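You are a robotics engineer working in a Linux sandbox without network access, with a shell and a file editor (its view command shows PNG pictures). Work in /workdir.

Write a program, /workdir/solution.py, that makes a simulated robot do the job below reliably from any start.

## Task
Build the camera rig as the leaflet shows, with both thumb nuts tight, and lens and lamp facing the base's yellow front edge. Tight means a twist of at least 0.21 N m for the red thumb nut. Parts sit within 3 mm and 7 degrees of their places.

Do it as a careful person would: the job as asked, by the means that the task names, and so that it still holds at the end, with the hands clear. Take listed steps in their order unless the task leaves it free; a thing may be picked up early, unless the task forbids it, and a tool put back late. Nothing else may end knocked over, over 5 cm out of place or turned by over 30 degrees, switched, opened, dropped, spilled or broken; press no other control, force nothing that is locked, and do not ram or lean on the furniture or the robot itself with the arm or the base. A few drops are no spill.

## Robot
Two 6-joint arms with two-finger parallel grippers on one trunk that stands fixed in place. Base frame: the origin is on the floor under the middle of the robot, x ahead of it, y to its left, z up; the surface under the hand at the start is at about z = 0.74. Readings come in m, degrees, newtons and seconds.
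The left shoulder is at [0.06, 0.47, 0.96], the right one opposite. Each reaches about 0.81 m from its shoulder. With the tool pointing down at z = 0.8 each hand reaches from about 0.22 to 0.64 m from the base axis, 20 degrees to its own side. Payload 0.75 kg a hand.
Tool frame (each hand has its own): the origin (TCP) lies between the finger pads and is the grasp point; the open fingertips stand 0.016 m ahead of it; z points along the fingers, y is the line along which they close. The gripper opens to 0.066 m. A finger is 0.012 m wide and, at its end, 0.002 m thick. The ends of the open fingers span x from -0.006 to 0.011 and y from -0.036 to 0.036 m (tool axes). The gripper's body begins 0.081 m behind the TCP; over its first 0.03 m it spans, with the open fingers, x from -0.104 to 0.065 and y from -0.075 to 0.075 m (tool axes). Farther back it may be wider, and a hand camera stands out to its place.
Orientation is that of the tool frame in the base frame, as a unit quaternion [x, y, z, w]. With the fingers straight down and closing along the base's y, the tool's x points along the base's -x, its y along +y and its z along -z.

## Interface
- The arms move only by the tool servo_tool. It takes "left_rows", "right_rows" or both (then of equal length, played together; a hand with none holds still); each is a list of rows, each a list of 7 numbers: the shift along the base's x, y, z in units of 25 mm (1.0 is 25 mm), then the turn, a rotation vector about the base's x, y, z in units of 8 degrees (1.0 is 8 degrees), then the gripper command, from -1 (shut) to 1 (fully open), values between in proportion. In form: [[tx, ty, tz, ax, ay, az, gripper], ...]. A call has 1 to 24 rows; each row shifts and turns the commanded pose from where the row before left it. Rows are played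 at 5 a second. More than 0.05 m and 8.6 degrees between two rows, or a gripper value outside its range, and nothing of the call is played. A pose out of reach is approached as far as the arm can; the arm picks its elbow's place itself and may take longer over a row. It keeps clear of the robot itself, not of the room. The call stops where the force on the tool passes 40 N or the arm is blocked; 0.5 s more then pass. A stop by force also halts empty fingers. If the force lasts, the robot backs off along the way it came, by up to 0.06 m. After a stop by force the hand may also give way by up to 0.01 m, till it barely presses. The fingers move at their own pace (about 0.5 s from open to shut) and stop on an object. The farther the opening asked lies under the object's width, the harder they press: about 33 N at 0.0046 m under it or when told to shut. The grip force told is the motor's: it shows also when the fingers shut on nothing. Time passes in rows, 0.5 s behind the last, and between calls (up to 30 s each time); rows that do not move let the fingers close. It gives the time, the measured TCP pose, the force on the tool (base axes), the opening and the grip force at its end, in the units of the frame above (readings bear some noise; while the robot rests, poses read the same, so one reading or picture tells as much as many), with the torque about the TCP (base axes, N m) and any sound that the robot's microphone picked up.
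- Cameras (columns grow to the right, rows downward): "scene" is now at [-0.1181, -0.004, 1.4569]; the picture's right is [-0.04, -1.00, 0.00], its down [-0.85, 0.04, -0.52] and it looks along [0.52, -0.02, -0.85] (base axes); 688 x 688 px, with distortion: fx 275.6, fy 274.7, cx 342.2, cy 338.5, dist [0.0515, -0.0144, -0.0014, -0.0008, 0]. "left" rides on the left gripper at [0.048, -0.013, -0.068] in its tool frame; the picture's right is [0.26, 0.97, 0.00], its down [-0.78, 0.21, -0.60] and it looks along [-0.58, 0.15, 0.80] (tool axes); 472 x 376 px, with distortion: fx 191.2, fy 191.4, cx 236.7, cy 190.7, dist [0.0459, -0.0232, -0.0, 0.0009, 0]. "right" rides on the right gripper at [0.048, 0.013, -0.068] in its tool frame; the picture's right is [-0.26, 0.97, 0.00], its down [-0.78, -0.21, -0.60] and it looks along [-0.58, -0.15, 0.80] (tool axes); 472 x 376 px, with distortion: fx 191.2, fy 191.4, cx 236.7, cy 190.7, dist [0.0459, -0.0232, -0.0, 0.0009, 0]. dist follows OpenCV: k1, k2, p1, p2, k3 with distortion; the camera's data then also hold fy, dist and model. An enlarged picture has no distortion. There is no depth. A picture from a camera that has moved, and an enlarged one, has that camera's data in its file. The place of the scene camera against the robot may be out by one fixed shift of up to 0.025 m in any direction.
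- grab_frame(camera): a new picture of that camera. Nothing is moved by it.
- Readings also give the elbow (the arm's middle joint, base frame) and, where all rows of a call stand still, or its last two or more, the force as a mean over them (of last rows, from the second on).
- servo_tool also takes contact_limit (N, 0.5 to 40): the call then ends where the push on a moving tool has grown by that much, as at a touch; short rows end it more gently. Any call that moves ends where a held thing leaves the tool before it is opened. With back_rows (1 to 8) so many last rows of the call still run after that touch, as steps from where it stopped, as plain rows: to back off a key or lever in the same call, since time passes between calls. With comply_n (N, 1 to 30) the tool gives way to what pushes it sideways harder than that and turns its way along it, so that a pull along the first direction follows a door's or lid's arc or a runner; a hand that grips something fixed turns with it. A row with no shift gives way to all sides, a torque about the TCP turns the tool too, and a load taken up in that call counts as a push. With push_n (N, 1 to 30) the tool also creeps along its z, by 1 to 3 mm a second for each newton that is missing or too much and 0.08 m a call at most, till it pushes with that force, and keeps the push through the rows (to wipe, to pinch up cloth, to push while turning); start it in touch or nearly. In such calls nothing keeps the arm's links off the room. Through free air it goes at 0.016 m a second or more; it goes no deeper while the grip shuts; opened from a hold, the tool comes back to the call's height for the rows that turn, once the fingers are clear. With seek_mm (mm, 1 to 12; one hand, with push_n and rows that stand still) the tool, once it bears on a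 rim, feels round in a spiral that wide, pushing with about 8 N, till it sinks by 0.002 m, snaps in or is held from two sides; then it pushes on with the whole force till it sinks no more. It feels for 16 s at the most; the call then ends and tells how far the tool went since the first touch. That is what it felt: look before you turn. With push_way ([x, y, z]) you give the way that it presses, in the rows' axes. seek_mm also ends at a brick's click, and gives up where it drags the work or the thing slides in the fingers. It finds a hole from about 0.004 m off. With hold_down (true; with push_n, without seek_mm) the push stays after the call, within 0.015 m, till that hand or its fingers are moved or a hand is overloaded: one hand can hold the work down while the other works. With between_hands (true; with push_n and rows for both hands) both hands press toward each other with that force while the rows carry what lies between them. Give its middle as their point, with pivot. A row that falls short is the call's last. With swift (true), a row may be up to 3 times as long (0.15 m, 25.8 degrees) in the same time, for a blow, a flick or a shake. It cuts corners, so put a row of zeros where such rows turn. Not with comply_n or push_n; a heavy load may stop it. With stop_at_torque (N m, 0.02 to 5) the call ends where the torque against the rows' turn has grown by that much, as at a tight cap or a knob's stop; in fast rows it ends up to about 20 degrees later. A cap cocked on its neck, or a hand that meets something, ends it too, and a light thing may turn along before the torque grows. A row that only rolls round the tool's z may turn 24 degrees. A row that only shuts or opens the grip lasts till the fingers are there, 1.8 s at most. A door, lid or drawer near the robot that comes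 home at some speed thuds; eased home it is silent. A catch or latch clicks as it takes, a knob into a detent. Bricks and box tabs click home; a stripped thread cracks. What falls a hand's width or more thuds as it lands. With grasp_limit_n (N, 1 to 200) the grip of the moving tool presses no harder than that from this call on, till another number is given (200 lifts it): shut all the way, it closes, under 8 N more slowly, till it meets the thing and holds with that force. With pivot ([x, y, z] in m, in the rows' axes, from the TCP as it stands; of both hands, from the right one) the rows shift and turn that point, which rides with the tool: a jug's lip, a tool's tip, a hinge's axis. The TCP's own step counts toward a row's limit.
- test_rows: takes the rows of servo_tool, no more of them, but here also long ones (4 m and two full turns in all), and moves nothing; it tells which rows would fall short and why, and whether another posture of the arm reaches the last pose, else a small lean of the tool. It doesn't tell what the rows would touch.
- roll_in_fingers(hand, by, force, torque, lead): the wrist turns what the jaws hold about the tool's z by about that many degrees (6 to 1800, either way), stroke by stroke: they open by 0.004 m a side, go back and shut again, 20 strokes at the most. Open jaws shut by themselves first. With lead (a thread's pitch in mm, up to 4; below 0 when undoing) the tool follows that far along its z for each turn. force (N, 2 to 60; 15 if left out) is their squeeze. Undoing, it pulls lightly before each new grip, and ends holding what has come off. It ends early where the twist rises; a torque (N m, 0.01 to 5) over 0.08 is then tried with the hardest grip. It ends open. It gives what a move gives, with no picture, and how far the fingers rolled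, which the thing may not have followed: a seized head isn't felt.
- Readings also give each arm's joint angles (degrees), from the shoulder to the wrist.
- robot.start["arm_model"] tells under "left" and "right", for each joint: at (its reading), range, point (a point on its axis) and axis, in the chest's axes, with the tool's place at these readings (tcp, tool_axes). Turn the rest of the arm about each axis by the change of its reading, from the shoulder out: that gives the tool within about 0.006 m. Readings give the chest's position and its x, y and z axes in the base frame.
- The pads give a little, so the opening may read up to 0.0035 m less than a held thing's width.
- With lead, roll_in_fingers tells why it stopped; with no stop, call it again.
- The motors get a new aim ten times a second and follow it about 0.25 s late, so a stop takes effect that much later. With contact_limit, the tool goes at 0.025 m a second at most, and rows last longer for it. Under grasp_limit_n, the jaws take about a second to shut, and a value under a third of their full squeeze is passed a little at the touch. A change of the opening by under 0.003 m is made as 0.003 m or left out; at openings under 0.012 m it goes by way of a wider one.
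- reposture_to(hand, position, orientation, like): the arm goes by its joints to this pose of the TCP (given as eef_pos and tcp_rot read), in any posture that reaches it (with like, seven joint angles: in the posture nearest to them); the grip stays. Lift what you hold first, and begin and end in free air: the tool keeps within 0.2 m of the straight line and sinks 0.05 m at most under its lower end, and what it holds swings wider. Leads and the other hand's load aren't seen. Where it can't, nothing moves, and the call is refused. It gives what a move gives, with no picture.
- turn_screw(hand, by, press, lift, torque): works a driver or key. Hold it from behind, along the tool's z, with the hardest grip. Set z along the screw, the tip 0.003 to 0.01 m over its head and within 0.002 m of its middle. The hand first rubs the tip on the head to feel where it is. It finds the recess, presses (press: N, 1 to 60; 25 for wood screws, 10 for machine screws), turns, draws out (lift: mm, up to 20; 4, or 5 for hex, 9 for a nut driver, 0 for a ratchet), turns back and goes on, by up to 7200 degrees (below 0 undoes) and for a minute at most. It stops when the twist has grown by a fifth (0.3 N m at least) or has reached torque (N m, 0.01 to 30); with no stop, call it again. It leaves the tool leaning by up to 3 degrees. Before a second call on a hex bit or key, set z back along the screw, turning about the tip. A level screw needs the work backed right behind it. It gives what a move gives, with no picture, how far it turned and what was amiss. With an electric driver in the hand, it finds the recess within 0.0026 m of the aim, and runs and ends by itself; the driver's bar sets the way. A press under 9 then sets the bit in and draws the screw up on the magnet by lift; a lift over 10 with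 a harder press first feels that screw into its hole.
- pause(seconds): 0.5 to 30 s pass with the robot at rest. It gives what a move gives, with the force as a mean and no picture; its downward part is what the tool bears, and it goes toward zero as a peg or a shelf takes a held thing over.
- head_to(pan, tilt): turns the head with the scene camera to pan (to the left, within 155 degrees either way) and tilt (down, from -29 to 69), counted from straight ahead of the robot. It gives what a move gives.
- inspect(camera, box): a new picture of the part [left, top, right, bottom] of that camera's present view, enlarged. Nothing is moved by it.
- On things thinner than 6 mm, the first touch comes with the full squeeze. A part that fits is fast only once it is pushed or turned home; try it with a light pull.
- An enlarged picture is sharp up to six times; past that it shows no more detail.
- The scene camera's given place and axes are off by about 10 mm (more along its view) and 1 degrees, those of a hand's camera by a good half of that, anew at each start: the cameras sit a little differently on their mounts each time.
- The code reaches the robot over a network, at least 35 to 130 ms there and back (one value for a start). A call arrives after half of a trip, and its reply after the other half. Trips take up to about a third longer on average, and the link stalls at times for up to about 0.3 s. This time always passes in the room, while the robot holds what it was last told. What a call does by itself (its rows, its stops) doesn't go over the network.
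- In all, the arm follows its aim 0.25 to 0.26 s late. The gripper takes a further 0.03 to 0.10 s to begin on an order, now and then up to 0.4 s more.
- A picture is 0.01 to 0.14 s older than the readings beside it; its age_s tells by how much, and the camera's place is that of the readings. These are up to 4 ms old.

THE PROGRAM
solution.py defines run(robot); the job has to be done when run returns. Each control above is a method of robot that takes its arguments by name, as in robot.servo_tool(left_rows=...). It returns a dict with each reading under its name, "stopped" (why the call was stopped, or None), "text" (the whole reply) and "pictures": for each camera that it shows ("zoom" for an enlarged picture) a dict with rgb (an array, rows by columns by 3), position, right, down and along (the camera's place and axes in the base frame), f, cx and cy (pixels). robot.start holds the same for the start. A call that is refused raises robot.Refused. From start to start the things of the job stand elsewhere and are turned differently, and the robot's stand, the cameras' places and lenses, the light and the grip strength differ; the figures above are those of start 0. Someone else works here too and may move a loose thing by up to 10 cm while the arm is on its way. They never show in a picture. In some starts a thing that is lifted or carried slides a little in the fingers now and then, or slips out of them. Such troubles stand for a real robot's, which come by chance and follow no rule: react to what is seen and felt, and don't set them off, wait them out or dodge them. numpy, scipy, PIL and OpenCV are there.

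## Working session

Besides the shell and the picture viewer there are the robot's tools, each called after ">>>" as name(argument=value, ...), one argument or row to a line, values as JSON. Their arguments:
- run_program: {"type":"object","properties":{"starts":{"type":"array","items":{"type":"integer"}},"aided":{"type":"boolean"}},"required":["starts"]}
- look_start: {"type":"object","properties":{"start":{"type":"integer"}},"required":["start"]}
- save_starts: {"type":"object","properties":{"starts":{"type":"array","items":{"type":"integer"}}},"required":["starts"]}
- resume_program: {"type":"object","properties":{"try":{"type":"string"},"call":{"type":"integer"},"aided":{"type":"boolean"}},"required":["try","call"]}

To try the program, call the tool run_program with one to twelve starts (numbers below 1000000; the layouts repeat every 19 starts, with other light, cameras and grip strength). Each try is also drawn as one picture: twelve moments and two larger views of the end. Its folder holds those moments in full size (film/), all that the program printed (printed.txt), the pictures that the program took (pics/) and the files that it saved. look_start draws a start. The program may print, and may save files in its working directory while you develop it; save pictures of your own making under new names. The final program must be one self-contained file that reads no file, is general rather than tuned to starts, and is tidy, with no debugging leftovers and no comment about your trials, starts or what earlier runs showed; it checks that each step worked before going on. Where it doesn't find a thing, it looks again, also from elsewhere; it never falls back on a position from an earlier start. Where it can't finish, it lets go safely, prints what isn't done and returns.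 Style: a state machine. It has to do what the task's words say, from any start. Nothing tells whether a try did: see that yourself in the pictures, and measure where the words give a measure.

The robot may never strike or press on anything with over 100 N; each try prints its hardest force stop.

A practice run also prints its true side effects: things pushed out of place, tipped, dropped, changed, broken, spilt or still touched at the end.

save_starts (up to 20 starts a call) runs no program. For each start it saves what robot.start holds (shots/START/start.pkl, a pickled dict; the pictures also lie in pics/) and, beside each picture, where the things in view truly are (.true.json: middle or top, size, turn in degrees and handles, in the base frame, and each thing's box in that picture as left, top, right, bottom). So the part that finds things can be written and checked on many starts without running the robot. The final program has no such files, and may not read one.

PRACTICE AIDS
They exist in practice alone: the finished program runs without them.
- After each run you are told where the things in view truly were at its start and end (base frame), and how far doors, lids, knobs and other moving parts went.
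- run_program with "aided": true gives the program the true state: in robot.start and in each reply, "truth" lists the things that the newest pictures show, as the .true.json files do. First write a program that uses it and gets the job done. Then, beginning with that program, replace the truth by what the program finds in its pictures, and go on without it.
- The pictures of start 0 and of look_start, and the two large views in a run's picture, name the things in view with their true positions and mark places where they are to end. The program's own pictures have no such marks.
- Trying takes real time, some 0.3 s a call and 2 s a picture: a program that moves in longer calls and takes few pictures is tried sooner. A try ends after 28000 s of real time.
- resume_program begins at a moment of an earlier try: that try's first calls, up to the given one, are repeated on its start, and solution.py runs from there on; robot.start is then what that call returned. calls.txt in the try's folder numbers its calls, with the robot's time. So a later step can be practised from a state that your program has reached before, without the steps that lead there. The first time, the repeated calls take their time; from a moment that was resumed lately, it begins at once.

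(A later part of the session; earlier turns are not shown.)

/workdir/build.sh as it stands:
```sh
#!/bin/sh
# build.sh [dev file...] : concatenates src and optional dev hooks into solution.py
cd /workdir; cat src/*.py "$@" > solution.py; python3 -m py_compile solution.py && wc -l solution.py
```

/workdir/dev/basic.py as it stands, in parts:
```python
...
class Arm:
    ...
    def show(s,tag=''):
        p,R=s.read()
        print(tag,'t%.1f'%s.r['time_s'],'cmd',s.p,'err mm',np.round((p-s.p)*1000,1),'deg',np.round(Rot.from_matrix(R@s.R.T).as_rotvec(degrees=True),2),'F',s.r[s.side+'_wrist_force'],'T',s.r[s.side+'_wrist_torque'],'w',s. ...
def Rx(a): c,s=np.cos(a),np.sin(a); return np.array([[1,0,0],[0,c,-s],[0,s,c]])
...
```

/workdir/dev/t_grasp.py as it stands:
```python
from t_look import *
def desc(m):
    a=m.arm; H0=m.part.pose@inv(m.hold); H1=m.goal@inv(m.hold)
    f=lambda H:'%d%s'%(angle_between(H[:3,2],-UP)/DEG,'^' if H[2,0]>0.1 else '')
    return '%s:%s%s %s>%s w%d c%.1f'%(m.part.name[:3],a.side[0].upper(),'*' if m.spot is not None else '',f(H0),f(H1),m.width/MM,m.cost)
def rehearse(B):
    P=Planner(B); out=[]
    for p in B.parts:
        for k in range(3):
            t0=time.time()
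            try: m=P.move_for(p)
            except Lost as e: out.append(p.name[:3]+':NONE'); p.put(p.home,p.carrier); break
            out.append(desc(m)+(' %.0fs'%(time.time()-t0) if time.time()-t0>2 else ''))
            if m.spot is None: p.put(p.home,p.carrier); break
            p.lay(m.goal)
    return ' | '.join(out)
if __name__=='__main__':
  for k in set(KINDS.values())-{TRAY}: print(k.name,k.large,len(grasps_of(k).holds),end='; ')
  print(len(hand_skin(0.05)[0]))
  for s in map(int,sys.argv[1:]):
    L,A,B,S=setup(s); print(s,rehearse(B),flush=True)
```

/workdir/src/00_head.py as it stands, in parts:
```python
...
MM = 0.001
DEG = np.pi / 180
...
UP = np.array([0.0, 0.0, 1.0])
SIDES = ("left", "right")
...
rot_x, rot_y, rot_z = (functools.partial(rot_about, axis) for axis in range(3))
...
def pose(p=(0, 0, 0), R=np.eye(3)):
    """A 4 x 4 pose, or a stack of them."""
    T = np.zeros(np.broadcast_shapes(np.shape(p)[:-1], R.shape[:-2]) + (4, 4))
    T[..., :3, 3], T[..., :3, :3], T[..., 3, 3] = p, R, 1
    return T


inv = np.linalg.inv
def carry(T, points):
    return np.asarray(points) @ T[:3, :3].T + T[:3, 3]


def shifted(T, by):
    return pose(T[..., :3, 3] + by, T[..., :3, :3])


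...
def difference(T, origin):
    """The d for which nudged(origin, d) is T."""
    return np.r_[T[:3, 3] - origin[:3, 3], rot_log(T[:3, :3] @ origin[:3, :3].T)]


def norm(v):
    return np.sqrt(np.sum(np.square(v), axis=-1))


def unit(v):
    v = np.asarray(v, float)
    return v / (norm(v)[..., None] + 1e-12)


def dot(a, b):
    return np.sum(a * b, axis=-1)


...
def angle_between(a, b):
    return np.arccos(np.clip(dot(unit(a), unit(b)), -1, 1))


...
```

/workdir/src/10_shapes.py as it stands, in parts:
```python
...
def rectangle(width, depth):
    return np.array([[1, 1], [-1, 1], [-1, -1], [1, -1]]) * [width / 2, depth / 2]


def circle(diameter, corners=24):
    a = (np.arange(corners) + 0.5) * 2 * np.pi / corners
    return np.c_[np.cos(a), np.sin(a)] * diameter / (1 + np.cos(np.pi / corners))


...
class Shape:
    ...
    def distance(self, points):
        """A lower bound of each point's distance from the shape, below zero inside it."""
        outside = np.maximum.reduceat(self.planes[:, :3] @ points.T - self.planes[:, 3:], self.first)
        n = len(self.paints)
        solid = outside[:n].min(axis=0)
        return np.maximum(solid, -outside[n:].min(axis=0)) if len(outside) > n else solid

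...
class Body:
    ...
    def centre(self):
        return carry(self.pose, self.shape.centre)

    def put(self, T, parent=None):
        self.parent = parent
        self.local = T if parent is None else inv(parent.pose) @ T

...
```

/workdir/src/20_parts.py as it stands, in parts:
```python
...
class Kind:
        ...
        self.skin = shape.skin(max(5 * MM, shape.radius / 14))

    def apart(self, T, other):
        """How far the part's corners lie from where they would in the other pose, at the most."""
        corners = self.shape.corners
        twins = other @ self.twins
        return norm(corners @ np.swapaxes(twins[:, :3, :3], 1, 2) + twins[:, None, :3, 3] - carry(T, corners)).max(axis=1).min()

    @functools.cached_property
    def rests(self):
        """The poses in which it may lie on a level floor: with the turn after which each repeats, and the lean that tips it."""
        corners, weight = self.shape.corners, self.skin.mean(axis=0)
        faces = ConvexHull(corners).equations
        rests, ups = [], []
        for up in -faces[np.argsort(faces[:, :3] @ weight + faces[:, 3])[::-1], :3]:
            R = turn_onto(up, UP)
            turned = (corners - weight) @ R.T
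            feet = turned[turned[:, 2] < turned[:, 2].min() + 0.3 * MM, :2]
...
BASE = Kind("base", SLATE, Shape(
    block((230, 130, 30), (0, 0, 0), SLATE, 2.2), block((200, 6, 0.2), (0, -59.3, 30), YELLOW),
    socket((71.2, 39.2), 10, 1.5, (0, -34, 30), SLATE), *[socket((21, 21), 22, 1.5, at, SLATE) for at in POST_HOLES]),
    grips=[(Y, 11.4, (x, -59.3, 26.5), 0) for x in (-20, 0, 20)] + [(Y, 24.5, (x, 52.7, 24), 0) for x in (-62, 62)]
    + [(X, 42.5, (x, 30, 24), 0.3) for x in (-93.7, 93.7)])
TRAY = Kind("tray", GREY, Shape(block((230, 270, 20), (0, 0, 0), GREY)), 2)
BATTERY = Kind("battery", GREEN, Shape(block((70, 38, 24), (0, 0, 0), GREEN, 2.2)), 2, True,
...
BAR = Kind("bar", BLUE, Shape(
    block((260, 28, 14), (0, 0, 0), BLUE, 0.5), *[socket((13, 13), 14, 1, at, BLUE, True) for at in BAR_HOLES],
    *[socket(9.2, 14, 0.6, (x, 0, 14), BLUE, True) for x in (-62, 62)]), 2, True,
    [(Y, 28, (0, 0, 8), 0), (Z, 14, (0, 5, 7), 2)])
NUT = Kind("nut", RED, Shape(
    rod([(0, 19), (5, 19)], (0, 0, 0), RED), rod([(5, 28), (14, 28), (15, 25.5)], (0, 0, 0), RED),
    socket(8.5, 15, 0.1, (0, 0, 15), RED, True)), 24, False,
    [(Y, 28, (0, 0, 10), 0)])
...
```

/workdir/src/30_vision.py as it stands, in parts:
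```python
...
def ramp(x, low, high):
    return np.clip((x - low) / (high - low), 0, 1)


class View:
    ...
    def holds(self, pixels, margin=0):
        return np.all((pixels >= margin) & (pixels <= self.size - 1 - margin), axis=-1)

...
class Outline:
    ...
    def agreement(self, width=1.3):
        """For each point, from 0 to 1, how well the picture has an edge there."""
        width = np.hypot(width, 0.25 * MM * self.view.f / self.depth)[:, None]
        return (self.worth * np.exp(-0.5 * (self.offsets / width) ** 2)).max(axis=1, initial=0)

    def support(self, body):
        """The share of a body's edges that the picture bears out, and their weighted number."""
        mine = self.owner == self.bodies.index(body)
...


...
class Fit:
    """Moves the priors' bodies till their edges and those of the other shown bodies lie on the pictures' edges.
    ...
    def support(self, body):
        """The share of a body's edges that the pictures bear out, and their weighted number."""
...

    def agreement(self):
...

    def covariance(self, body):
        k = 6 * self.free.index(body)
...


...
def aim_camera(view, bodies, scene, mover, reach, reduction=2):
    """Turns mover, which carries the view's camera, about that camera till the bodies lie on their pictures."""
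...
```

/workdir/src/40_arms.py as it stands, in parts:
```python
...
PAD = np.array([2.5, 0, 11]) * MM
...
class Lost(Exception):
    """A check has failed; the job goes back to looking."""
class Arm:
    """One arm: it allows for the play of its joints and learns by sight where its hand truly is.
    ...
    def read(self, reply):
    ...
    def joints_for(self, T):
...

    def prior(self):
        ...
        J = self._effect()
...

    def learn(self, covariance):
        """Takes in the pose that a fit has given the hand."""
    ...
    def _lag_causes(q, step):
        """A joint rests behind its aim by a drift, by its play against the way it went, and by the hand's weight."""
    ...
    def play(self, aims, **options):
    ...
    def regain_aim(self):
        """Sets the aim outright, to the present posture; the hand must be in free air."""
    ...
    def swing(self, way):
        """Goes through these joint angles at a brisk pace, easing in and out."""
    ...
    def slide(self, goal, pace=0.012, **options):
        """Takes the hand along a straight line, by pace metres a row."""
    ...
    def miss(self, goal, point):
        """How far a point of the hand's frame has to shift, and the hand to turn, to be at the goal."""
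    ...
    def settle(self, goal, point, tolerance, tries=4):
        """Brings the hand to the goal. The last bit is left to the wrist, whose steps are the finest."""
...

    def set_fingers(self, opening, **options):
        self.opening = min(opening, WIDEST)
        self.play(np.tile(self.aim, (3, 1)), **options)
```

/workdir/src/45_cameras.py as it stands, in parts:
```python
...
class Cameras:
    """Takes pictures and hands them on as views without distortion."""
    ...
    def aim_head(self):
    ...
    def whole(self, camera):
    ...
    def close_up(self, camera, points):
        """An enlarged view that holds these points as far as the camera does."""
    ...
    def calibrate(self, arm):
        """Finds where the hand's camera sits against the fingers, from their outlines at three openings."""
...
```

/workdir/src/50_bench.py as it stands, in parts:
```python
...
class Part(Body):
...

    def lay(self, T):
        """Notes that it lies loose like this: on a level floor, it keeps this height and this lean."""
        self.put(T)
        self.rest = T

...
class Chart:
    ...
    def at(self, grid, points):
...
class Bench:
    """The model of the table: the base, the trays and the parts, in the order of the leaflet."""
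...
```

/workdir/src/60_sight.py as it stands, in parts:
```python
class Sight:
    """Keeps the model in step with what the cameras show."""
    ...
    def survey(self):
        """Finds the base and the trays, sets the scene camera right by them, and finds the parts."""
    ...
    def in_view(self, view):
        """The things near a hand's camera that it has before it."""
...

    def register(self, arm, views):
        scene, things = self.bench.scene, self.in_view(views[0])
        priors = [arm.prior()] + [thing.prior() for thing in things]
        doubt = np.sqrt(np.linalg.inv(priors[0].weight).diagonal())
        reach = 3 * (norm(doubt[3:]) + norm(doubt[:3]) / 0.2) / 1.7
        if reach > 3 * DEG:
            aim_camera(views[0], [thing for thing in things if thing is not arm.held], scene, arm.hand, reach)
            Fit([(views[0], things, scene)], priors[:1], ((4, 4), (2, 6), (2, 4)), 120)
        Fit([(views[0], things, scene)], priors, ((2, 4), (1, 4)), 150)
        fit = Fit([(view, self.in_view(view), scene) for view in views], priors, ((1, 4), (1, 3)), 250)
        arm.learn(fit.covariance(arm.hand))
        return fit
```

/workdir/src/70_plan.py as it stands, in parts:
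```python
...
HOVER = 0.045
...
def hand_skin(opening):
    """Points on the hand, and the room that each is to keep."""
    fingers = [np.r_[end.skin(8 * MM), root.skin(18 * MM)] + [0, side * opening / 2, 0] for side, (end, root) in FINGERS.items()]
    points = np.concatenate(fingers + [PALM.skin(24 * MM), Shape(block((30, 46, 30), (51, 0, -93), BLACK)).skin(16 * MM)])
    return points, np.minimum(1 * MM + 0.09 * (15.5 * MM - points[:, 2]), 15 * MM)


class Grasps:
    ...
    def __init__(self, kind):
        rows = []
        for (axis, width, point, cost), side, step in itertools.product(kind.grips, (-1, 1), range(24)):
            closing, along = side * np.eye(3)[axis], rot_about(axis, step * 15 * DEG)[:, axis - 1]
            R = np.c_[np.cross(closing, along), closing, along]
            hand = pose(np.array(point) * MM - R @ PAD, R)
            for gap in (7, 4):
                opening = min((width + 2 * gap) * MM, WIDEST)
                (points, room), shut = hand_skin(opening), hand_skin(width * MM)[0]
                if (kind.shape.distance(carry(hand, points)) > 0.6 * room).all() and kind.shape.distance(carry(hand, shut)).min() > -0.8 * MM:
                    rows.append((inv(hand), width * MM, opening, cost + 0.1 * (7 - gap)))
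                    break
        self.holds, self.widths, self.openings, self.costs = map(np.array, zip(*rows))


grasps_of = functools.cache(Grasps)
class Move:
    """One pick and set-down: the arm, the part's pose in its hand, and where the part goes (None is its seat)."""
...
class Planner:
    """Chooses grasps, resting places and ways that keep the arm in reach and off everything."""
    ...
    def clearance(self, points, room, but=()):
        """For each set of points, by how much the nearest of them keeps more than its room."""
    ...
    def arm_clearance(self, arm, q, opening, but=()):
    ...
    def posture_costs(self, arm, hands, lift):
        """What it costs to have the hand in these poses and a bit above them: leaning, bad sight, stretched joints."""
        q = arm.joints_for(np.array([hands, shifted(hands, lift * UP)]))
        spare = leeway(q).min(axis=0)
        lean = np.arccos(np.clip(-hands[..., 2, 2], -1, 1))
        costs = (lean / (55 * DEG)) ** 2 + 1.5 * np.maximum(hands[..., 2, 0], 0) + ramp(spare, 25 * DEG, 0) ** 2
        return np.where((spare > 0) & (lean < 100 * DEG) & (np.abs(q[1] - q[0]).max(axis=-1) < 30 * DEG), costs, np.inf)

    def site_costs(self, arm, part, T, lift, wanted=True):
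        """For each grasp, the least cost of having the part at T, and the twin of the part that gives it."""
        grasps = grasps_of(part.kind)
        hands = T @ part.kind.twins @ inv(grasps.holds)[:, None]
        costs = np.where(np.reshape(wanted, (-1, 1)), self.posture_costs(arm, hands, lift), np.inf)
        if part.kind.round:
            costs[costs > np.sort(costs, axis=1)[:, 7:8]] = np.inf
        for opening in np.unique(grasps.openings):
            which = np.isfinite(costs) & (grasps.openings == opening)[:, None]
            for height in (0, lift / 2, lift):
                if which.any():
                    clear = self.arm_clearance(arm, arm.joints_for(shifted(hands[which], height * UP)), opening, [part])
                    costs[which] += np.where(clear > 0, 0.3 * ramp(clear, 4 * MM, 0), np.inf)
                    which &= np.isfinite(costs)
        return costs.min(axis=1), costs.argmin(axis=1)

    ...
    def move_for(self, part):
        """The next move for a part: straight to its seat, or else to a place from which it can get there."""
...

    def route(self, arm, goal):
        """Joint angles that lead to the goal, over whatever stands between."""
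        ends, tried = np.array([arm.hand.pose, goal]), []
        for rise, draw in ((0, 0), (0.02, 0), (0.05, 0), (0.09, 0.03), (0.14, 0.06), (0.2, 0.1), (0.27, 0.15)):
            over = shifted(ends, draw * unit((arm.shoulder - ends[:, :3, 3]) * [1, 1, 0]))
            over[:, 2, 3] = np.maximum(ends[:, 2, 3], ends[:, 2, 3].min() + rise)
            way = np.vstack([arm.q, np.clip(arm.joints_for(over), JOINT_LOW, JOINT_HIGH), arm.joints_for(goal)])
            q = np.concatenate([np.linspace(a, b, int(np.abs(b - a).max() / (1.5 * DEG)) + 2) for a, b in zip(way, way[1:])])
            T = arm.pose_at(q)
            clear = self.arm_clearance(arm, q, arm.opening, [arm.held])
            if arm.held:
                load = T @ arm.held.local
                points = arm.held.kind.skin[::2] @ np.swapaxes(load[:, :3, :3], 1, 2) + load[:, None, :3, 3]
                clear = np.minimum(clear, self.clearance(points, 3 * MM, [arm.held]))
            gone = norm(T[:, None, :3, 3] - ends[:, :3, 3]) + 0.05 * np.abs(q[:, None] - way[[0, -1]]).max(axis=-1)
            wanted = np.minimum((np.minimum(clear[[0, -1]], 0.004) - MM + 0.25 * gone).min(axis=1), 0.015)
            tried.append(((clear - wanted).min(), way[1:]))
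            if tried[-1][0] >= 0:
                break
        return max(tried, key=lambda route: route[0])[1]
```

```bash
cd /workdir && python3 - <<'E'
p='src/20_parts.py'; s=open(p).read()
a=s.index("    grips=[(Y, 11.4"); b=s.index("TRAY = Kind")
s=s[:a]+'''    grips=[(Y, 11.4, (x, -59.3, z), z - 26.5) for x in (-20, 0, 20) for z in (26.5, 27.5)]
    + [(axis, width, (s * x, y, z), (z - 24) / 3) for axis, width, x, y in ((Y, 24.5, 62, 52.7), (X, 42.5, 93.7, 30))
       for s in (-1, 1) for z in (24, 27)])
'''+s[b:]
open(p,'w').write(s)
p='src/70_plan.py'; s=open(p).read()
s=s.replace('''                (points, room), shut = hand_skin(opening), hand_skin(width * MM)[0]
                if (kind.shape.distance(carry(hand, points)) > 0.6 * room).all() and kind.shape.distance(carry(hand, shut)).min() > -0.8 * MM:
''','''                (points, room), shut = hand_skin(opening), hand_skin(width * MM)[0]
                if kind.shape.distance(carry(hand, shut)).min() > -0.8 * MM and all(
                        (kind.shape.distance(carry(backed(hand, way), points)) > 0.6 * room).all() for way in (0, 0.015, 0.03)):
''')
s=s.replace('''@functools.cache
def hand_skin''','''def backed(hand, way):
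    return shifted(hand, -way * hand[..., :3, 2])


@functools.cache
def hand_skin''')
s=s.replace('''        q = arm.joints_for(np.array([hands, shifted(hands, lift * UP)]))
''','''        q = arm.joints_for(np.array([hands, shifted(hands, lift * UP), backed(hands, HOVER)]))
''').replace("(np.abs(q[1] - q[0]).max(axis=-1) < 30 * DEG)","(np.abs(q - q[0]).max(axis=(0, -1)) < 30 * DEG)")
s=s.replace('''            for height in (0, lift / 2, lift):
                if which.any():
                    clear = self.arm_clearance(arm, arm.joints_for(shifted(hands[which], height * UP)), opening, [part])
''','''            for height, way in ((0, 0), (lift, 0), (0, HOVER / 2), (0, HOVER)):
                if which.any():
                    clear = self.arm_clearance(arm, arm.joints_for(backed(shifted(hands[which], height * UP), way)), opening, [part])
''')
s=s.replace('''    def route(self''','''    def base_costs(self, T):
        """How hard the rest of the job is with the base in these poses. The nuts need an upright hand."""
        bench, total = self.bench, 0
        shoulders = np.array([arm.shoulder[:2] for arm in bench.arms.values()])
        for part in bench.parts:
            seat = T @ part.seat_on(bench.base)
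            away = seat[..., None, :2, 3] - shoulders
            own = away[..., norm(part.centre[:2] - shoulders).argmin(), :]
            total = total + (np.maximum(norm(own) - 0.52, 0) / 0.12) ** 2
            if part.kind is BAR:
                total = total + 5 * ramp(norm(own) - 0.1 * dot(unit(own), seat[..., :2, 0]) ** 2, 0.545, 0.575)
            if part.kind is NUT:
                total = total + 2 * ramp(norm(own), 0.55, 0.57) + (np.maximum(norm(away).min(axis=-1) - 0.55, 0) / 0.007) ** 2
        return total

    def drag(self):
        """A grip on the base and the poses through which a straight pull takes it to a better place, if there is one."""
        base, grasps, step = self.bench.base, grasps_of(BASE), 0.01
        points = carry(pose(), [(inv(hold) @ np.r_[PAD, 1])[:3] for hold in grasps.holds]).round(4)
        rim = np.concatenate([np.linspace(a, b, 12) for a, b in zip(rectangle(0.23, 0.13), np.roll(rectangle(0.23, 0.13), 1, axis=0))])
        rim = np.c_[rim, np.full(len(rim), 0.018)]
        ways = rot_z(np.arange(36) * 10 * DEG)[:, :, 0]
        best, least = None, self.base_costs(base.pose) - 1
        for point in np.unique(points[:, :2], axis=0):
            held = np.r_[point, 0]
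            yaws = [np.full(len(ways), np.arctan2(base.pose[1, 0], base.pose[0, 0]))]
            for _ in range(24):
                yaws.append(yaws[-1] + step * np.cross(rot_z(yaws[-1]) @ held, ways)[:, 2] / (held @ held + 0.085 ** 2))
            yaws, gone = np.array(yaws), step * np.arange(25)[:, None]
            T = pose(carry(base.pose, held) + gone[..., None] * ways - rot_z(yaws) @ held, rot_z(yaws))
            outline = rim @ np.swapaxes(T[..., :3, :3], -1, -2) + T[..., None, :3, 3]
            clear = np.minimum(self.clearance(outline, 0, [base]), self.bench.chart.at(self.bench.chart.from_edge, outline).min(axis=-1) - 0.02)
            free = np.logical_and.accumulate(clear > np.minimum(clear[0] - 2 * MM + 0.05 * gone, 0.012), axis=0)
            costs = np.where(free, self.base_costs(T) + 3 * gone + 3 * (yaws - yaws[0]) ** 2, np.inf)
            for arm in self.bench.arms.values():
                start = grasps.costs + self.site_costs(arm, base, base.pose, 0, np.all(points[:, :2] == point, axis=1))[0]
                index = start.argmin()
                total = costs + start[index] + np.maximum.accumulate(self.posture_costs(arm, T @ inv(grasps.holds[index]), 0), axis=0)
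                length, way = np.unravel_index(total.argmin(), total.shape)
                if total[length, way] < least:
                    best, least = (Move(base, arm, index, 0, 0, None, 0), T[:length + 1, way]), total[length, way]
        return best

    def route(self''')
s=s.replace("carry(pose(), [(inv(hold) @ np.r_[PAD, 1])[:3] for hold in grasps.holds]).round(4)","(inv(grasps.holds) @ np.r_[PAD, 1]).round(4)")
open(p,'w').write(s)
p='src/50_bench.py'; s=open(p).read()
s=s.replace('''    def lay(self, T):''','''    def seat_on(self, base):
        return self.seat if self.carrier is base else self.carrier.seat_on(base) @ self.seat

    def lay(self, T):''')
open(p,'w').write(s)
p='dev/t_grasp.py'; s=open(p).read()
s=s.replace("    P=Planner(B); out=[]\n",'''    P=Planner(B); out=[]
    f=lambda T:'%.2f,%.2f,%d c%.1f'%(T[0,3],T[1,3],np.arctan2(T[1,0],T[0,0])/DEG,P.base_costs(T))
    out.append(f(B.base.pose))
    for k in range(4):
        d=P.drag()
        if d is None: break
        B.base.lay(d[1][-1]); out.append('drag %s w%d -> '%(d[0].arm.side[0],d[0].width/MM)+f(B.base.pose))
    out.append(str([[round(float(norm((B.base.pose@p.seat)[:2,3]-a.shoulder[:2])),3) for a in B.arms.values()] for p in B.posts])+'\\n    ')
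''').replace("  for k in set(KINDS.values())-{TRAY}: print(k.name,k.large,len(grasps_of(k).holds),end='; ')\n  print(len(hand_skin(0.05)[0]))\n","")
s=s.replace("' %.0fs'%(time.time()-t0) if time.time()-t0>2","' %.0fs'%(time.time()-t0) if time.time()-t0>4").replace("%s>%s w%d c%.1f","%s>%s w%d %.1f")
open(p,'w').write(s)
E
cd dev; (python3 t_grasp.py 20 21 22 25 26 27 0 > /tmp/a & python3 t_grasp.py 29 31 33 34 35 37 >/tmp/b; wait; cat /tmp/a /tmp/b | sed 's/ | /|/g')
```

```text
20 0.46,-0.09,-15 c106.8|drag r w11 -> 0.37,-0.09,-43 c9.4|[[0.573, 0.531], [0.692, 0.524]]
    |bat:R 0>0 w38 0.2|pos:L 15>15 w20 0.2|pos:L 30>30 w20 1.4|bar:L 29^>30^ w28 3.0|nut:L 15>15 w28 0.2|nut:L 44>45 w28 1.7|lam:L 0>0 w16 0.0|cra:R 14>15 w38 0.7|mic:R 0>0 w22 0.0|fil:L 0>0 w4 0.1|cam:R 0>0 w56 0.0|win:R 0>0 w32 0.0
21 0.52,-0.01,-92 c333.0|drag r w11 -> 0.37,-0.02,-101 c10.2|drag l w11 -> 0.32,-0.01,-96 c3.4|[[0.516, 0.601], [0.613, 0.49]]
    |bat:R 0>0 w38 0.2|pos:L 0>0 w20 0.1|pos:L 15>15 w20 0.4|bar:NONE|nut:L 0>0 w28 0.0|nut:L 15>15 w28 0.3|lam:L 0>0 w16 0.0|cra:R* 28>28 w14 2.2|cra:R 61>0 w4 2.4|mic:R 30^>60 w22 2.2|fil:L 0>0 w4 0.0|cam:R 0>0 w56 0.1|win:R 0>0 w32 0.0
22 0.55,0.02,-161 c745.4|drag r w42 -> 0.43,-0.01,179 c89.5|drag l w11 -> 0.43,-0.05,179 c43.1|drag l w11 -> 0.43,-0.06,-179 c38.7|[[0.71, 0.576], [0.643, 0.488]]
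    |bat:R 14>15 w38 0.5|pos:L 60>60 w20 3.7|pos:L 30>30 w20 0.8|bar:L* 29^>29^ w28 3.3|bar:R 29>30 w28 1.4|nut:L 44>45 w28 1.9|nut:L 30>30 w28 0.9|lam:L* 0>0 w16 0.0|lam:R 30>30 w16 0.7|cra:R* 50>50 w14 4.2 4s|cra:R 41>0 w38 0.6|mic:R 30^>60 w22 2.3|fil:L* 0>0 w4 0.2|fil:R 30>30 w4 0.9|cam:R 0>0 w56 0.1|win:R 0>0 w32 0.0
25 0.45,-0.09,-106 c105.3|drag r w11 -> 0.32,-0.05,-92 c5.0|[[0.548, 0.559], [0.654, 0.455]]
    |bat:R 0>0 w38 0.2|pos:L 0>0 w20 0.1|pos:L 30>30 w20 0.8|bar:L 29^>30^ w28 3.0|nut:L 0>0 w28 0.0|nut:L 30>30 w28 0.8|lam:L 0>0 w16 0.0|cra:R 51>90 w14 6.7 4s|mic:R 0>0 w22 0.0|fil:L 0>0 w4 0.0|cam:R 0>0 w56 0.0|win:R 0>0 w32 0.0
26 0.52,-0.04,-97 c374.3|drag r w11 -> 0.32,-0.04,-92 c4.2|[[0.531, 0.573], [0.636, 0.467]]
    |bat:R 0>0 w38 0.2|pos:L 0>0 w20 0.0|pos:L 30>30 w20 0.7|bar:L 29^>30^ w28 2.9|nut:L 0>0 w28 0.0|nut:L 30>30 w28 1.0|lam:L 0>0 w16 0.0|cra:R* 28>28 w14 2.2|cra:R 46^>15 w4 2.7|mic:R 0>0 w22 0.0|fil:L 0>0 w4 0.0|cam:R 0>0 w56 0.0|win:R 0>0 w32 0.0
27 0.47,-0.01,-71 c117.9|drag r w11 -> 0.33,0.02,-92 c3.2|[[0.491, 0.628], [0.591, 0.519]]
    |bat:R 0>0 w38 0.3|pos:L 0>0 w20 0.0|pos:L 15>15 w20 0.2|bar:NONE|nut:L 0>0 w28 0.0|nut:L 14>15 w28 0.2|lam:L 0>0 w16 0.0|cra:R* 15>43 w24 2.0|cra:R 61>0 w4 3.0|mic:R 0>90 w22 3.4|fil:L 0>0 w4 0.0|cam:R 14>15 w56 0.3|win:R 0>0 w32 0.0
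0 0.44,-0.04,161 c37.5|drag r w42 -> 0.38,-0.01,148 c9.7|[[0.652, 0.537], [0.542, 0.529]]
    |bat:R 0>0 w38 1.0|pos:L 30>30 w20 0.8|pos:L 0>0 w20 0.1|bar:NONE|nut:L 29>30 w28 0.8|nut:L 0>0 w28 0.0|lam:L* 15^>26 w16 1.1|lam:R 11^>30 w16 0.6|cra:R 0>0 w38 0.0|mic:R* 15>15 w22 0.3 11s|mic:R 30^>60 w22 2.3|fil:L 45>45 w4 1.8|cam:R 0>0 w28 0.5|win:R 0>0 w32 0.0
29 0.46,-0.15,-12 c37.6|drag r w42 -> 0.39,-0.09,-21 c12.7|drag r w42 -> 0.38,-0.08,-19 c11.0|[[0.573, 0.512], [0.67, 0.551]]
    |bat:R 0>0 w38 0.2|pos:L 15>15 w20 0.4|pos:L 30>30 w20 1.5|bar:L 29^>30^ w28 2.7|nut:L 14>15 w28 0.2|nut:R 14>15 w28 0.9|lam:L 0>0 w16 0.0|cra:R 26>15^ w38 1.3|mic:R 14>15 w22 0.1|fil:L 15>15 w4 0.2|cam:R 0>0 w56 0.0|win:R 14>15 w32 0.1
31 0.49,0.00,-96 c177.9|drag l w11 -> 0.33,0.06,-93 c2.3|[[0.459, 0.665], [0.555, 0.554]]
    |bat:R 14>15 w38 0.5|pos:L 0>0 w20 0.0|pos:L 0>0 w20 0.1|bar:NONE|nut:L 0>0 w28 0.0|nut:L 0>0 w28 0.0|lam:L 0>0 w16 0.0|cra:R* 54>54 w14 4.4|cra:R 11^>30 w38 0.6|mic:R 15^>75 w22 2.5|fil:L 0>0 w4 0.0|cam:R 30>30 w28 1.1|win:R 0>0 w32 0.0
33 0.46,-0.15,-91 c44.2|drag r w11 -> 0.34,-0.09,-96 c15.4|drag r w24 -> 0.34,-0.08,-89 c11.0|[[0.579, 0.545], [0.687, 0.449]]
    |bat:R 0>0 w38 0.2|pos:L 15>15 w20 0.2|pos:L 30>30 w20 2.3|bar:L 29^>30^ w28 2.7|nut:L 14>15 w28 0.2|nut:L 30>30 w28 1.4|lam:L 0>0 w16 0.0|cra:R 46^>15 w4 3.7|mic:R 0>0 w22 0.0|fil:L 15>15 w4 0.2|cam:R 0>0 w56 0.0|win:R 0>0 w32 0.0
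34 0.52,-0.01,135 c191.8|drag l w42 -> 0.38,0.01,151 c8.1|[[0.626, 0.554], [0.518, 0.544]]
    |bat:R* 0>0 w38 0.1|bat:L 0>0 w38 0.3|pos:L 15>15 w20 0.5|pos:L 0>0 w20 0.1|bar:L 29^>30^ w28 3.1|nut:L 14>15 w28 0.5|nut:L 0>0 w28 0.0|lam:L 30^>30^ w16 2.8|cra:R 0>0 w38 0.0|mic:R 0>0 w22 0.0|fil:L 45>45 w4 1.5|cam:R 0>0 w28 0.6|win:R 14>15 w32 0.1
35 0.51,-0.08,-80 c298.5|drag r w11 -> 0.33,-0.06,-93 c7.2|drag r w24 -> 0.32,-0.05,-92 c4.9|[[0.547, 0.561], [0.652, 0.456]]
    |bat:R 0>0 w38 0.2|pos:L 15>15 w20 0.2|pos:L 30>30 w20 0.9|bar:L 29^>30^ w28 2.7|nut:L 0>0 w28 0.0|nut:L 29>30 w28 0.8|lam:L 0>0 w16 0.0|cra:R* 31>31 w14 2.8|cra:R 46^>15 w4 2.7|mic:R 0>0 w22 0.0|fil:L 0>0 w4 0.1|cam:R 0>0 w56 0.0|win:R 0>0 w32 0.0
37 0.58,-0.09,-16 c640.9|drag r w11 -> 0.43,-0.12,-49 c21.0|[[0.631, 0.544], [0.754, 0.539]]
    |bat:R 0>0 w38 0.2|pos:L 30>30 w20 0.7|pos:L* 30>30 w20 1.7|pos:R 29>30 w20 0.9|bar:L* 29^>30^ w28 2.8|bar:L 30>30 w28 2.0|nut:L 14>15 w28 0.7|nut:R 29>30 w28 1.7|lam:L 15>15 w16 0.2|cra:R 62>15 w4 3.6|mic:R 15^>75 w22 2.3|fil:L 15>15 w4 0.4|cam:R 0>0 w56 0.0|win:R 0>0 w32 0.1
```

```bash
cd /workdir && python3 - <<'E'
p='src/70_plan.py'; s=open(p).read()
s=s.replace("for gap in (7, 4):","for gap in (7, 3.5) if width < 56 else (5,):").replace('''cost + 0.1 * (7 - gap)))
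                    break
''','''cost + 0.1 * (7 - gap)))
''').replace("1 * MM + 0.09 * (15.5","1 * MM + 0.06 * (15.5")
s=s.replace("np.array([arm.shoulder[:2] for arm in bench.arms.values()])","np.array([arm.shoulder[:2] + arm.error[6:8] for arm in bench.arms.values()])")
open(p,'w').write(s)
E
cat > src/80_job.py <<'E'


# ---------------------------------------------------------------- the job

def spread(shift, rise, turn):
    return np.r_[np.array([shift, shift, rise]) * MM, np.full(3, turn * DEG)]


class Job:
    """The state machine: each state does one thing, checks it and returns the next state."""

    def __init__(self, robot):
        self.robot = robot
        self.arms = {side: Arm(robot, side) for side in SIDES}
        self.bench = Bench(self.arms)
        self.cameras = Cameras(robot, self.arms)
        self.sight = Sight(self.cameras, self.bench)
        self.planner = Planner(self.bench)
        self.move, self.drags = None, 0

    def run(self):
        state = self.prepare
        while state:
            state = state()

    # Small steps that the states share

    @staticmethod
    def upright(arm, azimuth, out, height):
        """The hand pointing down, at an azimuth that counts away from the other arm."""
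        R = rot_z(azimuth * DEG * np.sign(arm.shoulder[1]))
        return pose(arm.shoulder * [1, 1, 0] + R @ [out, 0, height], R @ rot_y(np.pi))

    def travel(self, arm, goal):
        for other in self.arms.values():
            if other is not arm:
                self.park(other)
        arm.swing(self.planner.route(arm, goal))

    def park(self, arm):
        goal = self.upright(arm, 40, 0.28, 1.08)
        if norm(arm.hand.pose[:3, 3] - goal[:3, 3]) > 0.05:
            arm.swing(self.planner.route(arm, goal))

    # States

    def prepare(self):
        for arm in self.arms.values():
            arm.regain_aim()
            self.cameras.calibrate(arm)
            arm.swing([arm.joints_for(self.upright(arm, 40, 0.28, 1.08))])
        self.cameras.aim_head()
        self.sight.survey()
        for arm in self.arms.values():
            for azimuth, out, height, roll in ((-35, 0.4, 1.0, 0), (-30, 0.44, 0.97, 70), (-45, 0.46, 0.97, -70)):
                self.travel(arm, self.upright(arm, azimuth, out, height) @ pose(R=rot_z(roll * DEG)))
                self.sight.look(arm)
        return self.choose

    def choose(self):
        plan = self.planner.drag() if self.drags < 4 else None
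        if plan:
            self.move, self.way = plan
            self.drags += 1
            return self.drag
        self.drags = 9
        for part in self.bench.parts:
            if not part.seated:
                self.move = self.planner.move_for(part)
                return self.pick
        return None

    def take(self):
        """Lines the hand up with the part by sight and shuts it on the part."""
        move = self.move
        arm, part = move.arm, move.part
        arm.opening = move.opening
        self.travel(arm, backed(part.pose @ inv(move.hold), HOVER))
        self.sight.look(arm, part)
        arm.slide(backed(part.pose @ inv(move.hold), 0.02))
        self.sight.look(arm, part)
        arm.settle(backed(part.pose @ inv(move.hold), 0.02), PAD, spread(1, 2, 1))
        arm.slide(part.pose @ inv(move.hold), pace=0.006)
        self.sight.look(arm, part)
        arm.settle(part.pose @ inv(move.hold), PAD, spread(1, 1, 1.2))
        arm.set_fingers(0)
        if not -4.5 * MM < arm.width - move.width < 2 * MM or arm.width < MM:
            raise Lost(f"the {part.name} is not between the fingers")

    def let_go(self):
        arm = self.move.arm
        arm.relax()
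        arm.set_fingers(self.move.opening)
        arm.held = None
        arm.slide(backed(arm.hand.pose, HOVER), pace=0.008)

    def drag(self):
        arm, base = self.move.arm, self.bench.base
        self.take()
        hold = inv(arm.hand.pose) @ base.pose
        goals = base.pose @ inv(self.way[0]) @ self.way @ inv(hold)
        arm.tow(goals)
        base.put(arm.hand.pose @ hold)
        self.let_go()
        self.sight.look(arm, base, slack=8)
        return self.choose

    def pick(self):
        move = self.move
        arm, part = move.arm, move.part
        self.take()
        part.put(part.pose, arm.hand)
        part.local[1, 3] -= carry(part.local @ inv(move.hold), PAD)[1]
        arm.held = part
        arm.slide(shifted(arm.hand.pose, HOVER * UP), pace=0.007)
        self.sight.look(arm, part, slack=2)
        return self.carry if move.spot is None else self.lay_down

    def goal(self, height):
        """The hand's pose that has the held part so high over its goal."""
        return shifted(self.move.goal, height * UP) @ inv(self.move.part.local)

    def carry(self):
        arm, part = self.move.arm, self.move.part
        self.travel(arm, self.goal(part.depth + 0.02))
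        self.sight.look(arm, part, goal=self.move.goal)
        return self.insert

    def insert(self):
        arm, part = self.move.arm, self.move.part
        arm.slide(self.goal(part.depth + 0.005), pace=0.006)
        for _ in range(4):
            self.sight.look(arm, part, goal=self.move.goal)
            foot, tolerance = part.local[:3, 3], spread(0.5, 1.5, 0.7)
            if np.all(np.abs(arm.miss(self.goal(part.depth + 0.005), foot)) < tolerance):
                break
            arm.settle(self.goal(part.depth + 0.005), foot, tolerance)
        arm.slide(self.goal(part.depth - 0.005), pace=0.003, touching=True)
        arm.slide(self.goal(-0.003), pace=0.004, touching=True)
        self.sight.look(arm, part, goal=self.move.goal)
        part.put(part.pose, part.carrier)
        part.seat = part.seat @ self.move.twist
        part.seated = True
        self.let_go()
        self.sight.look(arm, part, slack=4)
        return self.choose

    def lay_down(self):
        arm, part = self.move.arm, self.move.part
        self.travel(arm, self.goal(0.025))
        self.sight.look(arm, part)
        arm.slide(self.goal(0.004), pace=0.006)
        arm.slide(self.goal(-0.002), pace=0.002, touching=True)
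        part.lay(self.move.goal)
        self.let_go()
        self.sight.look(arm, part, slack=2)
        return self.choose


def run(robot):
    Job(robot).run()
E
python3 - <<'E'
p='/workdir/src/60_sight.py'; s=open(p).read()
a=s.index('    def register')
s=s[:a]+'''    def look(self, arm, part=None, slack=1.0, goal=None):
        """Fits the hand and the things before it to its camera's pictures; part is looked at closely, and so is its goal."""
        views = [self.cameras.whole(arm.camera)]
        if part is not None and not part.kind.large:
            poses = [part.pose] if goal is None else [part.pose, goal]
            points = np.concatenate([carry(T, part.shape.corners) for T in poses])
            views.append(self.cameras.close_up(arm.camera, points.mean(axis=0) + 1.2 * (points - points.mean(axis=0))))
        return self.register(arm, views, part, slack)

    def register(self, arm, views, part=None, slack=1.0):
        scene, things = self.bench.scene, self.in_view(views[0])
        priors = [arm.prior()] + [thing.prior(slack if thing is part else 1) for thing in things]
        doubt = np.sqrt(np.linalg.inv(priors[0].weight).diagonal())
        reach = 3 * (norm(doubt[3:]) + norm(doubt[:3]) / 0.2) / 1.7
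        if reach > 5 * DEG:
            aim_camera(views[0], [thing for thing in things if thing is not arm.held], scene, arm.hand, reach)
            Fit([(views[0], things, scene)], priors[:1], ((4, 4), (2, 6), (2, 4)), 120)
        Fit([(views[0], things, scene)], priors, ((4, 5),) * (slack > 3) + ((2, 4), (1, 4)), 150)
        shots = [(view, self.in_view(view), scene) for view in views]
        fit = Fit([shot for shot in shots if shot[1]], priors, ((1, 6), (1, 4), (1, 3)), 250)
        arm.learn(fit.covariance(arm.hand))
        return fit
'''
open(p,'w').write(s)
p='/workdir/src/40_arms.py'; s=open(p).read()
s=s.replace('''    def set_fingers(self''','''    def tow(self, goals):
        """Pulls a heavy thing through these poses of the hand, leading by as much as the arm trails."""
        path, lead = self.joints_for(goals), self.aim - self.q
        for first in range(1, len(path), 3):
            stretch = path[first:first + 3]
            self.play(stretch + lead)
            lead = lead + 0.7 * (stretch[-1] - self.q)
        for _ in range(3):
            if norm(self.hand.pose[:3, 3] - goals[-1, :3, 3]) > 4 * MM:
                self.play(np.tile(path[-1] + lead, (2, 1)))
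                lead = lead + 0.7 * (path[-1] - self.q)

    def relax(self):
        """Aims at where the hand is, so that it presses on nothing."""
        self.play(np.tile(self.q + dot(self._lag_causes(self.q, np.zeros(6)), self.lag), (2, 1)))

    def set_fingers(self''')
open(p,'w').write(s)
E
cat > dev/h_log.py <<'E'


import pickle,sys,time,os,traceback
np.set_printoptions(precision=1,suppress=True,linewidth=170,sign=' ')
U=np.r_[[1000]*3,[1/DEG]*3]
def _overlay(o,gamma=0.7):
    im=(255*(o.view.rgb/255.)**gamma).astype('uint8')
    for p,a in zip(o.pixels,o.agreement()):
        cv2.circle(im,tuple((p*16).astype(int).tolist()),14,(0,255,0) if a>0.4 else (255,0,255),-1,cv2.LINE_AA,4)
    return im
class Spy:
    def __init__(s,robot): s._r=robot; s.start=robot.start; s.t=0; s.n=0; s.last=None
    def __getattr__(s,k):
        if k=='Refused': return s._r.Refused
        f=getattr(s._r,k)
        def g(**kw):
            r=f(**kw); s.n+=1; s.t=r.get('time_s',s.t)
            if 'left_width' in r: s.last=r
            if r.get('stopped') or 'sound' in r.get('text','').lower() and 'none' not in r['text'].lower().split('sound')[1][:12]: print('   !!',k,r.get('stopped'),[l for l in r['text'].split('\n') if 'sound' in l.lower()])
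            return r
        return g
def _snapshot(job):
    return dict(things=[(b.name,b.local.copy(),b.parent.name if b.parent else None,b.found,b.seated,b.rest,b.seat,b.pose) for b in [job.bench.base]+job.bench.trays+job.bench.parts],
      arms={k:dict(q=a.q.copy(),error=a.error.copy(),doubt=a.doubt.copy(),width=a.width,cam=a.camera.local,shoulder=a.shoulder) for k,a in job.arms.items()},head=job.cameras.head.local)
def instrument(robot,verbose=True):
    sys.stdout=open('out.txt','w',buffering=1); os.makedirs('looks',exist_ok=True)
    spy=Spy(robot); job=Job(spy); count=[0]
    reg=Sight.register
    def register(self,arm,views,part=None,*a,**k):
        h0=arm.hand.pose; p0=None if part is None else part.local.copy(); t0=time.process_time(); n=count[0]; count[0]+=1
        snap=_snapshot(job); snap['views']=[(v.camera.name,cv2.imencode('.png',v.rgb)[1],v.f,v.middle) for v in views]; snap['arm']=arm.side
        snap['part']=None if part is None else ([job.bench.base]+job.bench.trays+job.bench.parts).index(part); snap['args']=(a,k)
        pickle.dump(snap,open('looks/%03d.pkl'%n,'wb'))
        fit=reg(self,arm,views,part,*a,**k)
        ims=[_overlay(o) for o in fit.outlines]; ims=[m if m.shape[0]==376 else cv2.resize(m,(376,376),interpolation=cv2.INTER_AREA) for m in ims]
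        cv2.imwrite('looks/%03d.jpg'%n,np.hstack(ims)[:,:,::-1])
        s='  L%d %s ag%.2f hand%s'%(n,arm.side[0],fit.agreement(),difference(arm.hand.pose,h0)*U)
        if part is not None:
            s+=' %s sup%.2f d%s'%(part.name[:4],fit.support(part)[0],difference(part.local,p0)*U)
            m=job.move
            if m is not None and m.part is part and (arm.held is part and m.spot is None and part.carrier): s+=' off%s'%(difference(part.pose,m.goal)*U)
            elif part.seated: s+=' seat%s'%(difference(part.local,part.seat)*U)
        print(s); return fit
    Sight.register=register
    def wrapm(name):
        f=getattr(Arm,name)
        def g(self,goal,*a,**k):
            r=f(self,goal,*a,**k)
            if verbose and not (name=='slide' and depth[0]): print('   %s miss%s F%s'%(name,self.miss(goal,PAD if self.held is None else self.held.local[:3,3])*U,np.array(spy.last[self.side+'_wrist_force'])))
            return r
        def h(self,goal,*a,**k):
            if name=='settle': depth[0]+=1
            try: return g(self,goal,*a,**k)
            finally:
                if name=='settle': depth[0]-=1
        setattr(Arm,name,h)
    depth=[0]; wrapm('slide'); wrapm('settle')
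    sf=Arm.set_fingers
    def set_fingers(self,o,**k): sf(self,o,**k); print('   fingers %.1f -> %.1f  %.0fN'%(o/MM,self.width/MM,spy.last[self.side+'_finger_force']))
    Arm.set_fingers=set_fingers
    for name in STATES:
        def mk(f,name):
            def g(self,*a,**k):
                m=self.move; d=''
                if m is not None and name in('pick','drag'):
                    H0=m.part.pose@inv(m.hold); f_=lambda H:'%d%s'%(angle_between(H[:3,2],-UP)/DEG,'^' if H[2,0]>0.1 else '')
                    d='%s %s w%d c%.1f %s'%(m.part.name,m.arm.side,m.width/MM,m.cost,f_(H0))+('' if name=='drag' else '>'+f_(m.goal@inv(m.hold))+('' if m.spot is None else ' via %s'%(m.spot[:3,3]*100)))
                if name!='choose': print('[%.0f #%d] %s %s'%(spy.t,spy.n,name,d))
                return f(self,*a,**k)
            g.__name__=name
            return g
        if hasattr(Job,name): setattr(Job,name,mk(getattr(Job,name),name))
    return spy,job
STATES='prepare survey choose drag pick carry insert lay_down tighten recover check finish'.split()
def truth(spy,*names):
    t=spy.grab_frame(camera='scene').get('truth') or []
    for x in t:
        if any(n in x['name'] for n in names): print('   TRUE',x['name'],x['centre'],x['yaw'],x['tilt'],x['foot_top_z'])
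def run(robot):
    spy,job=instrument(robot)
    try: main(spy,job)
    except Exception: print(traceback.format_exc())
    print('END t=%.0f calls=%d cpu=%.0f'%(spy.t,spy.n,time.process_time()))
def main(spy,job): job.run()
E
cat > dev/h_e1.py <<'E'
def main(spy,job):
    state=job.prepare
    while state:
        state=state()
        if job.bench.bar.seated: break
    for a in job.arms.values(): job.park(a)
    truth(spy,'base','post','bar','battery')
E
./build.sh dev/h_log.py dev/h_e1.py
```

```text
1770 solution.py
```

>>> run_program(
  starts=[26,31],
  aided=true,
)

```text
start 26: the program ran to its end; ended at 87 s after 54 calls; force stops 0; side effects: rg base is still touched; picture: runs/011_start26/film.png
truly, at the start (base frame, m): camera rig base middle [0.522, -0.04, 0.755], turned -98.0 degrees; square post middle [0.557, 0.253, 0.798], turned -83.0 degrees; square post middle [0.565, 0.184, 0.798], turned -83.0 degrees; blue cross bar middle [0.459, 0.317, 0.767], turned 7.0 degrees; camera cradle middle [0.353, -0.211, 0.754], turned -5.0 degrees; small camera middle [0.453, -0.32, 0.783], turned -75.0 degrees; small video lamp middle [0.478, 0.243, 0.783], turned -83.0 degrees; amber lamp filter middle [0.485, 0.179, 0.775], turned -83.0 degrees; stick microphone middle [0.531, -0.456, 0.787], turned -95.0 degrees; yellow windscreen middle [0.447, -0.438, 0.78], turned -95.0 degrees; green battery pack middle [0.367, -0.371, 0.772], turned -107.0 degrees; red thumb nut middle [0.393, 0.233, 0.767], turned -83.0 degrees; red thumb nut middle [0.401, 0.166, 0.767], turned -83.0 degrees; first gear tray middle [0.468, 0.242, 0.75], turned -83.0 degrees
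truly, at the end (base frame, m): camera rig base middle [0.433, -0.047, 0.755], turned -97.0 degrees; square post middle [0.557, 0.253, 0.798], turned -83.0 degrees; square post middle [0.565, 0.184, 0.798], turned -83.0 degrees; blue cross bar middle [0.459, 0.317, 0.767], turned 7.0 degrees; camera cradle middle [0.353, -0.211, 0.754], turned -5.0 degrees; small camera middle [0.453, -0.32, 0.783], turned -75.0 degrees; small video lamp middle [0.478, 0.243, 0.783], turned -83.0 degrees; amber lamp filter middle [0.485, 0.179, 0.775], turned -83.0 degrees; stick microphone middle [0.531, -0.456, 0.787], turned -95.0 degrees; yellow windscreen middle [0.447, -0.438, 0.78], turned -95.0 degrees; green battery pack middle [0.367, -0.371, 0.772], turned -107.0 degrees; red thumb nut middle [0.393, 0.233, 0.767], turned -83.0 degrees; red thumb nut middle [0.401, 0.166, 0.767], turned -83.0 degrees; first gear tray middle [0.468, 0.242, 0.75], turned -83.0 degrees; second gear tray middle [0.447, -0.378, 0.75], turned -95.0 degrees; camera rig leaflet middle [0.809, -0.043, 0.873], turned -93.0 degrees

start 31: the program ran to its end; ended at 128 s after 81 calls; force stops 0; side effects: none; picture: runs/011_start31/film.png
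truly, at the start (base frame, m): camera rig base middle [0.496, -0.014, 0.755], turned -97.0 degrees; square post middle [0.55, 0.322, 0.798], turned -83.0 degrees; square post middle [0.559, 0.252, 0.798], turned -83.0 degrees; blue cross bar middle [0.452, 0.385, 0.767], turned 7.0 degrees; camera cradle middle [0.621, -0.145, 0.758], turned -76.0 degrees; small camera middle [0.491, -0.242, 0.783], turned -70.0 degrees; small video lamp middle [0.471, 0.312, 0.783], turned -83.0 degrees; amber lamp filter middle [0.479, 0.247, 0.775], turned -83.0 degrees; stick microphone middle [0.601, -0.475, 0.751], turned -5.0 degrees; yellow windscreen middle [0.495, -0.36, 0.78], turned -90.0 degrees; green battery pack middle [0.41, -0.3, 0.772], turned -102.0 degrees; red thumb nut middle [0.386, 0.301, 0.767], turned -83.0 degrees; red thumb nut middle [0.395, 0.234, 0.767], turned -83.0 degrees; first gear tray middle [0.461, 0.31, 0.75], turned -83.0 degrees; second gear tray middle [0.49, -0.3, 0.75], turned -90.0 degrees
truly, at the end (base frame, m): camera rig base middle [0.328, 0.021, 0.755], turned -86.0 degrees; square post middle [0.55, 0.322, 0.798], turned -83.0 degrees; square post middle [0.559, 0.252, 0.798], turned -83.0 degrees; blue cross bar middle [0.452, 0.385, 0.767], turned 7.0 degrees; camera cradle middle [0.621, -0.145, 0.758], turned -76.0 degrees; small camera middle [0.491, -0.242, 0.783], turned -70.0 degrees; small video lamp middle [0.471, 0.312, 0.783], turned -83.0 degrees; amber lamp filter middle [0.479, 0.247, 0.775], turned -83.0 degrees; stick microphone middle [0.601, -0.475, 0.751], turned -5.0 degrees; yellow windscreen middle [0.495, -0.36, 0.78], turned -90.0 degrees; green battery pack middle [0.431, -0.365, 0.772], turned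 -102.0 degrees; red thumb nut middle [0.386, 0.301, 0.767], turned -83.0 degrees; red thumb nut middle [0.395, 0.234, 0.767], turned -83.0 degrees; second gear tray middle [0.49, -0.3, 0.75], turned -90.0 degrees; letter z block middle [0.582, 0.597, 0.753], turned -170.0 degrees
```

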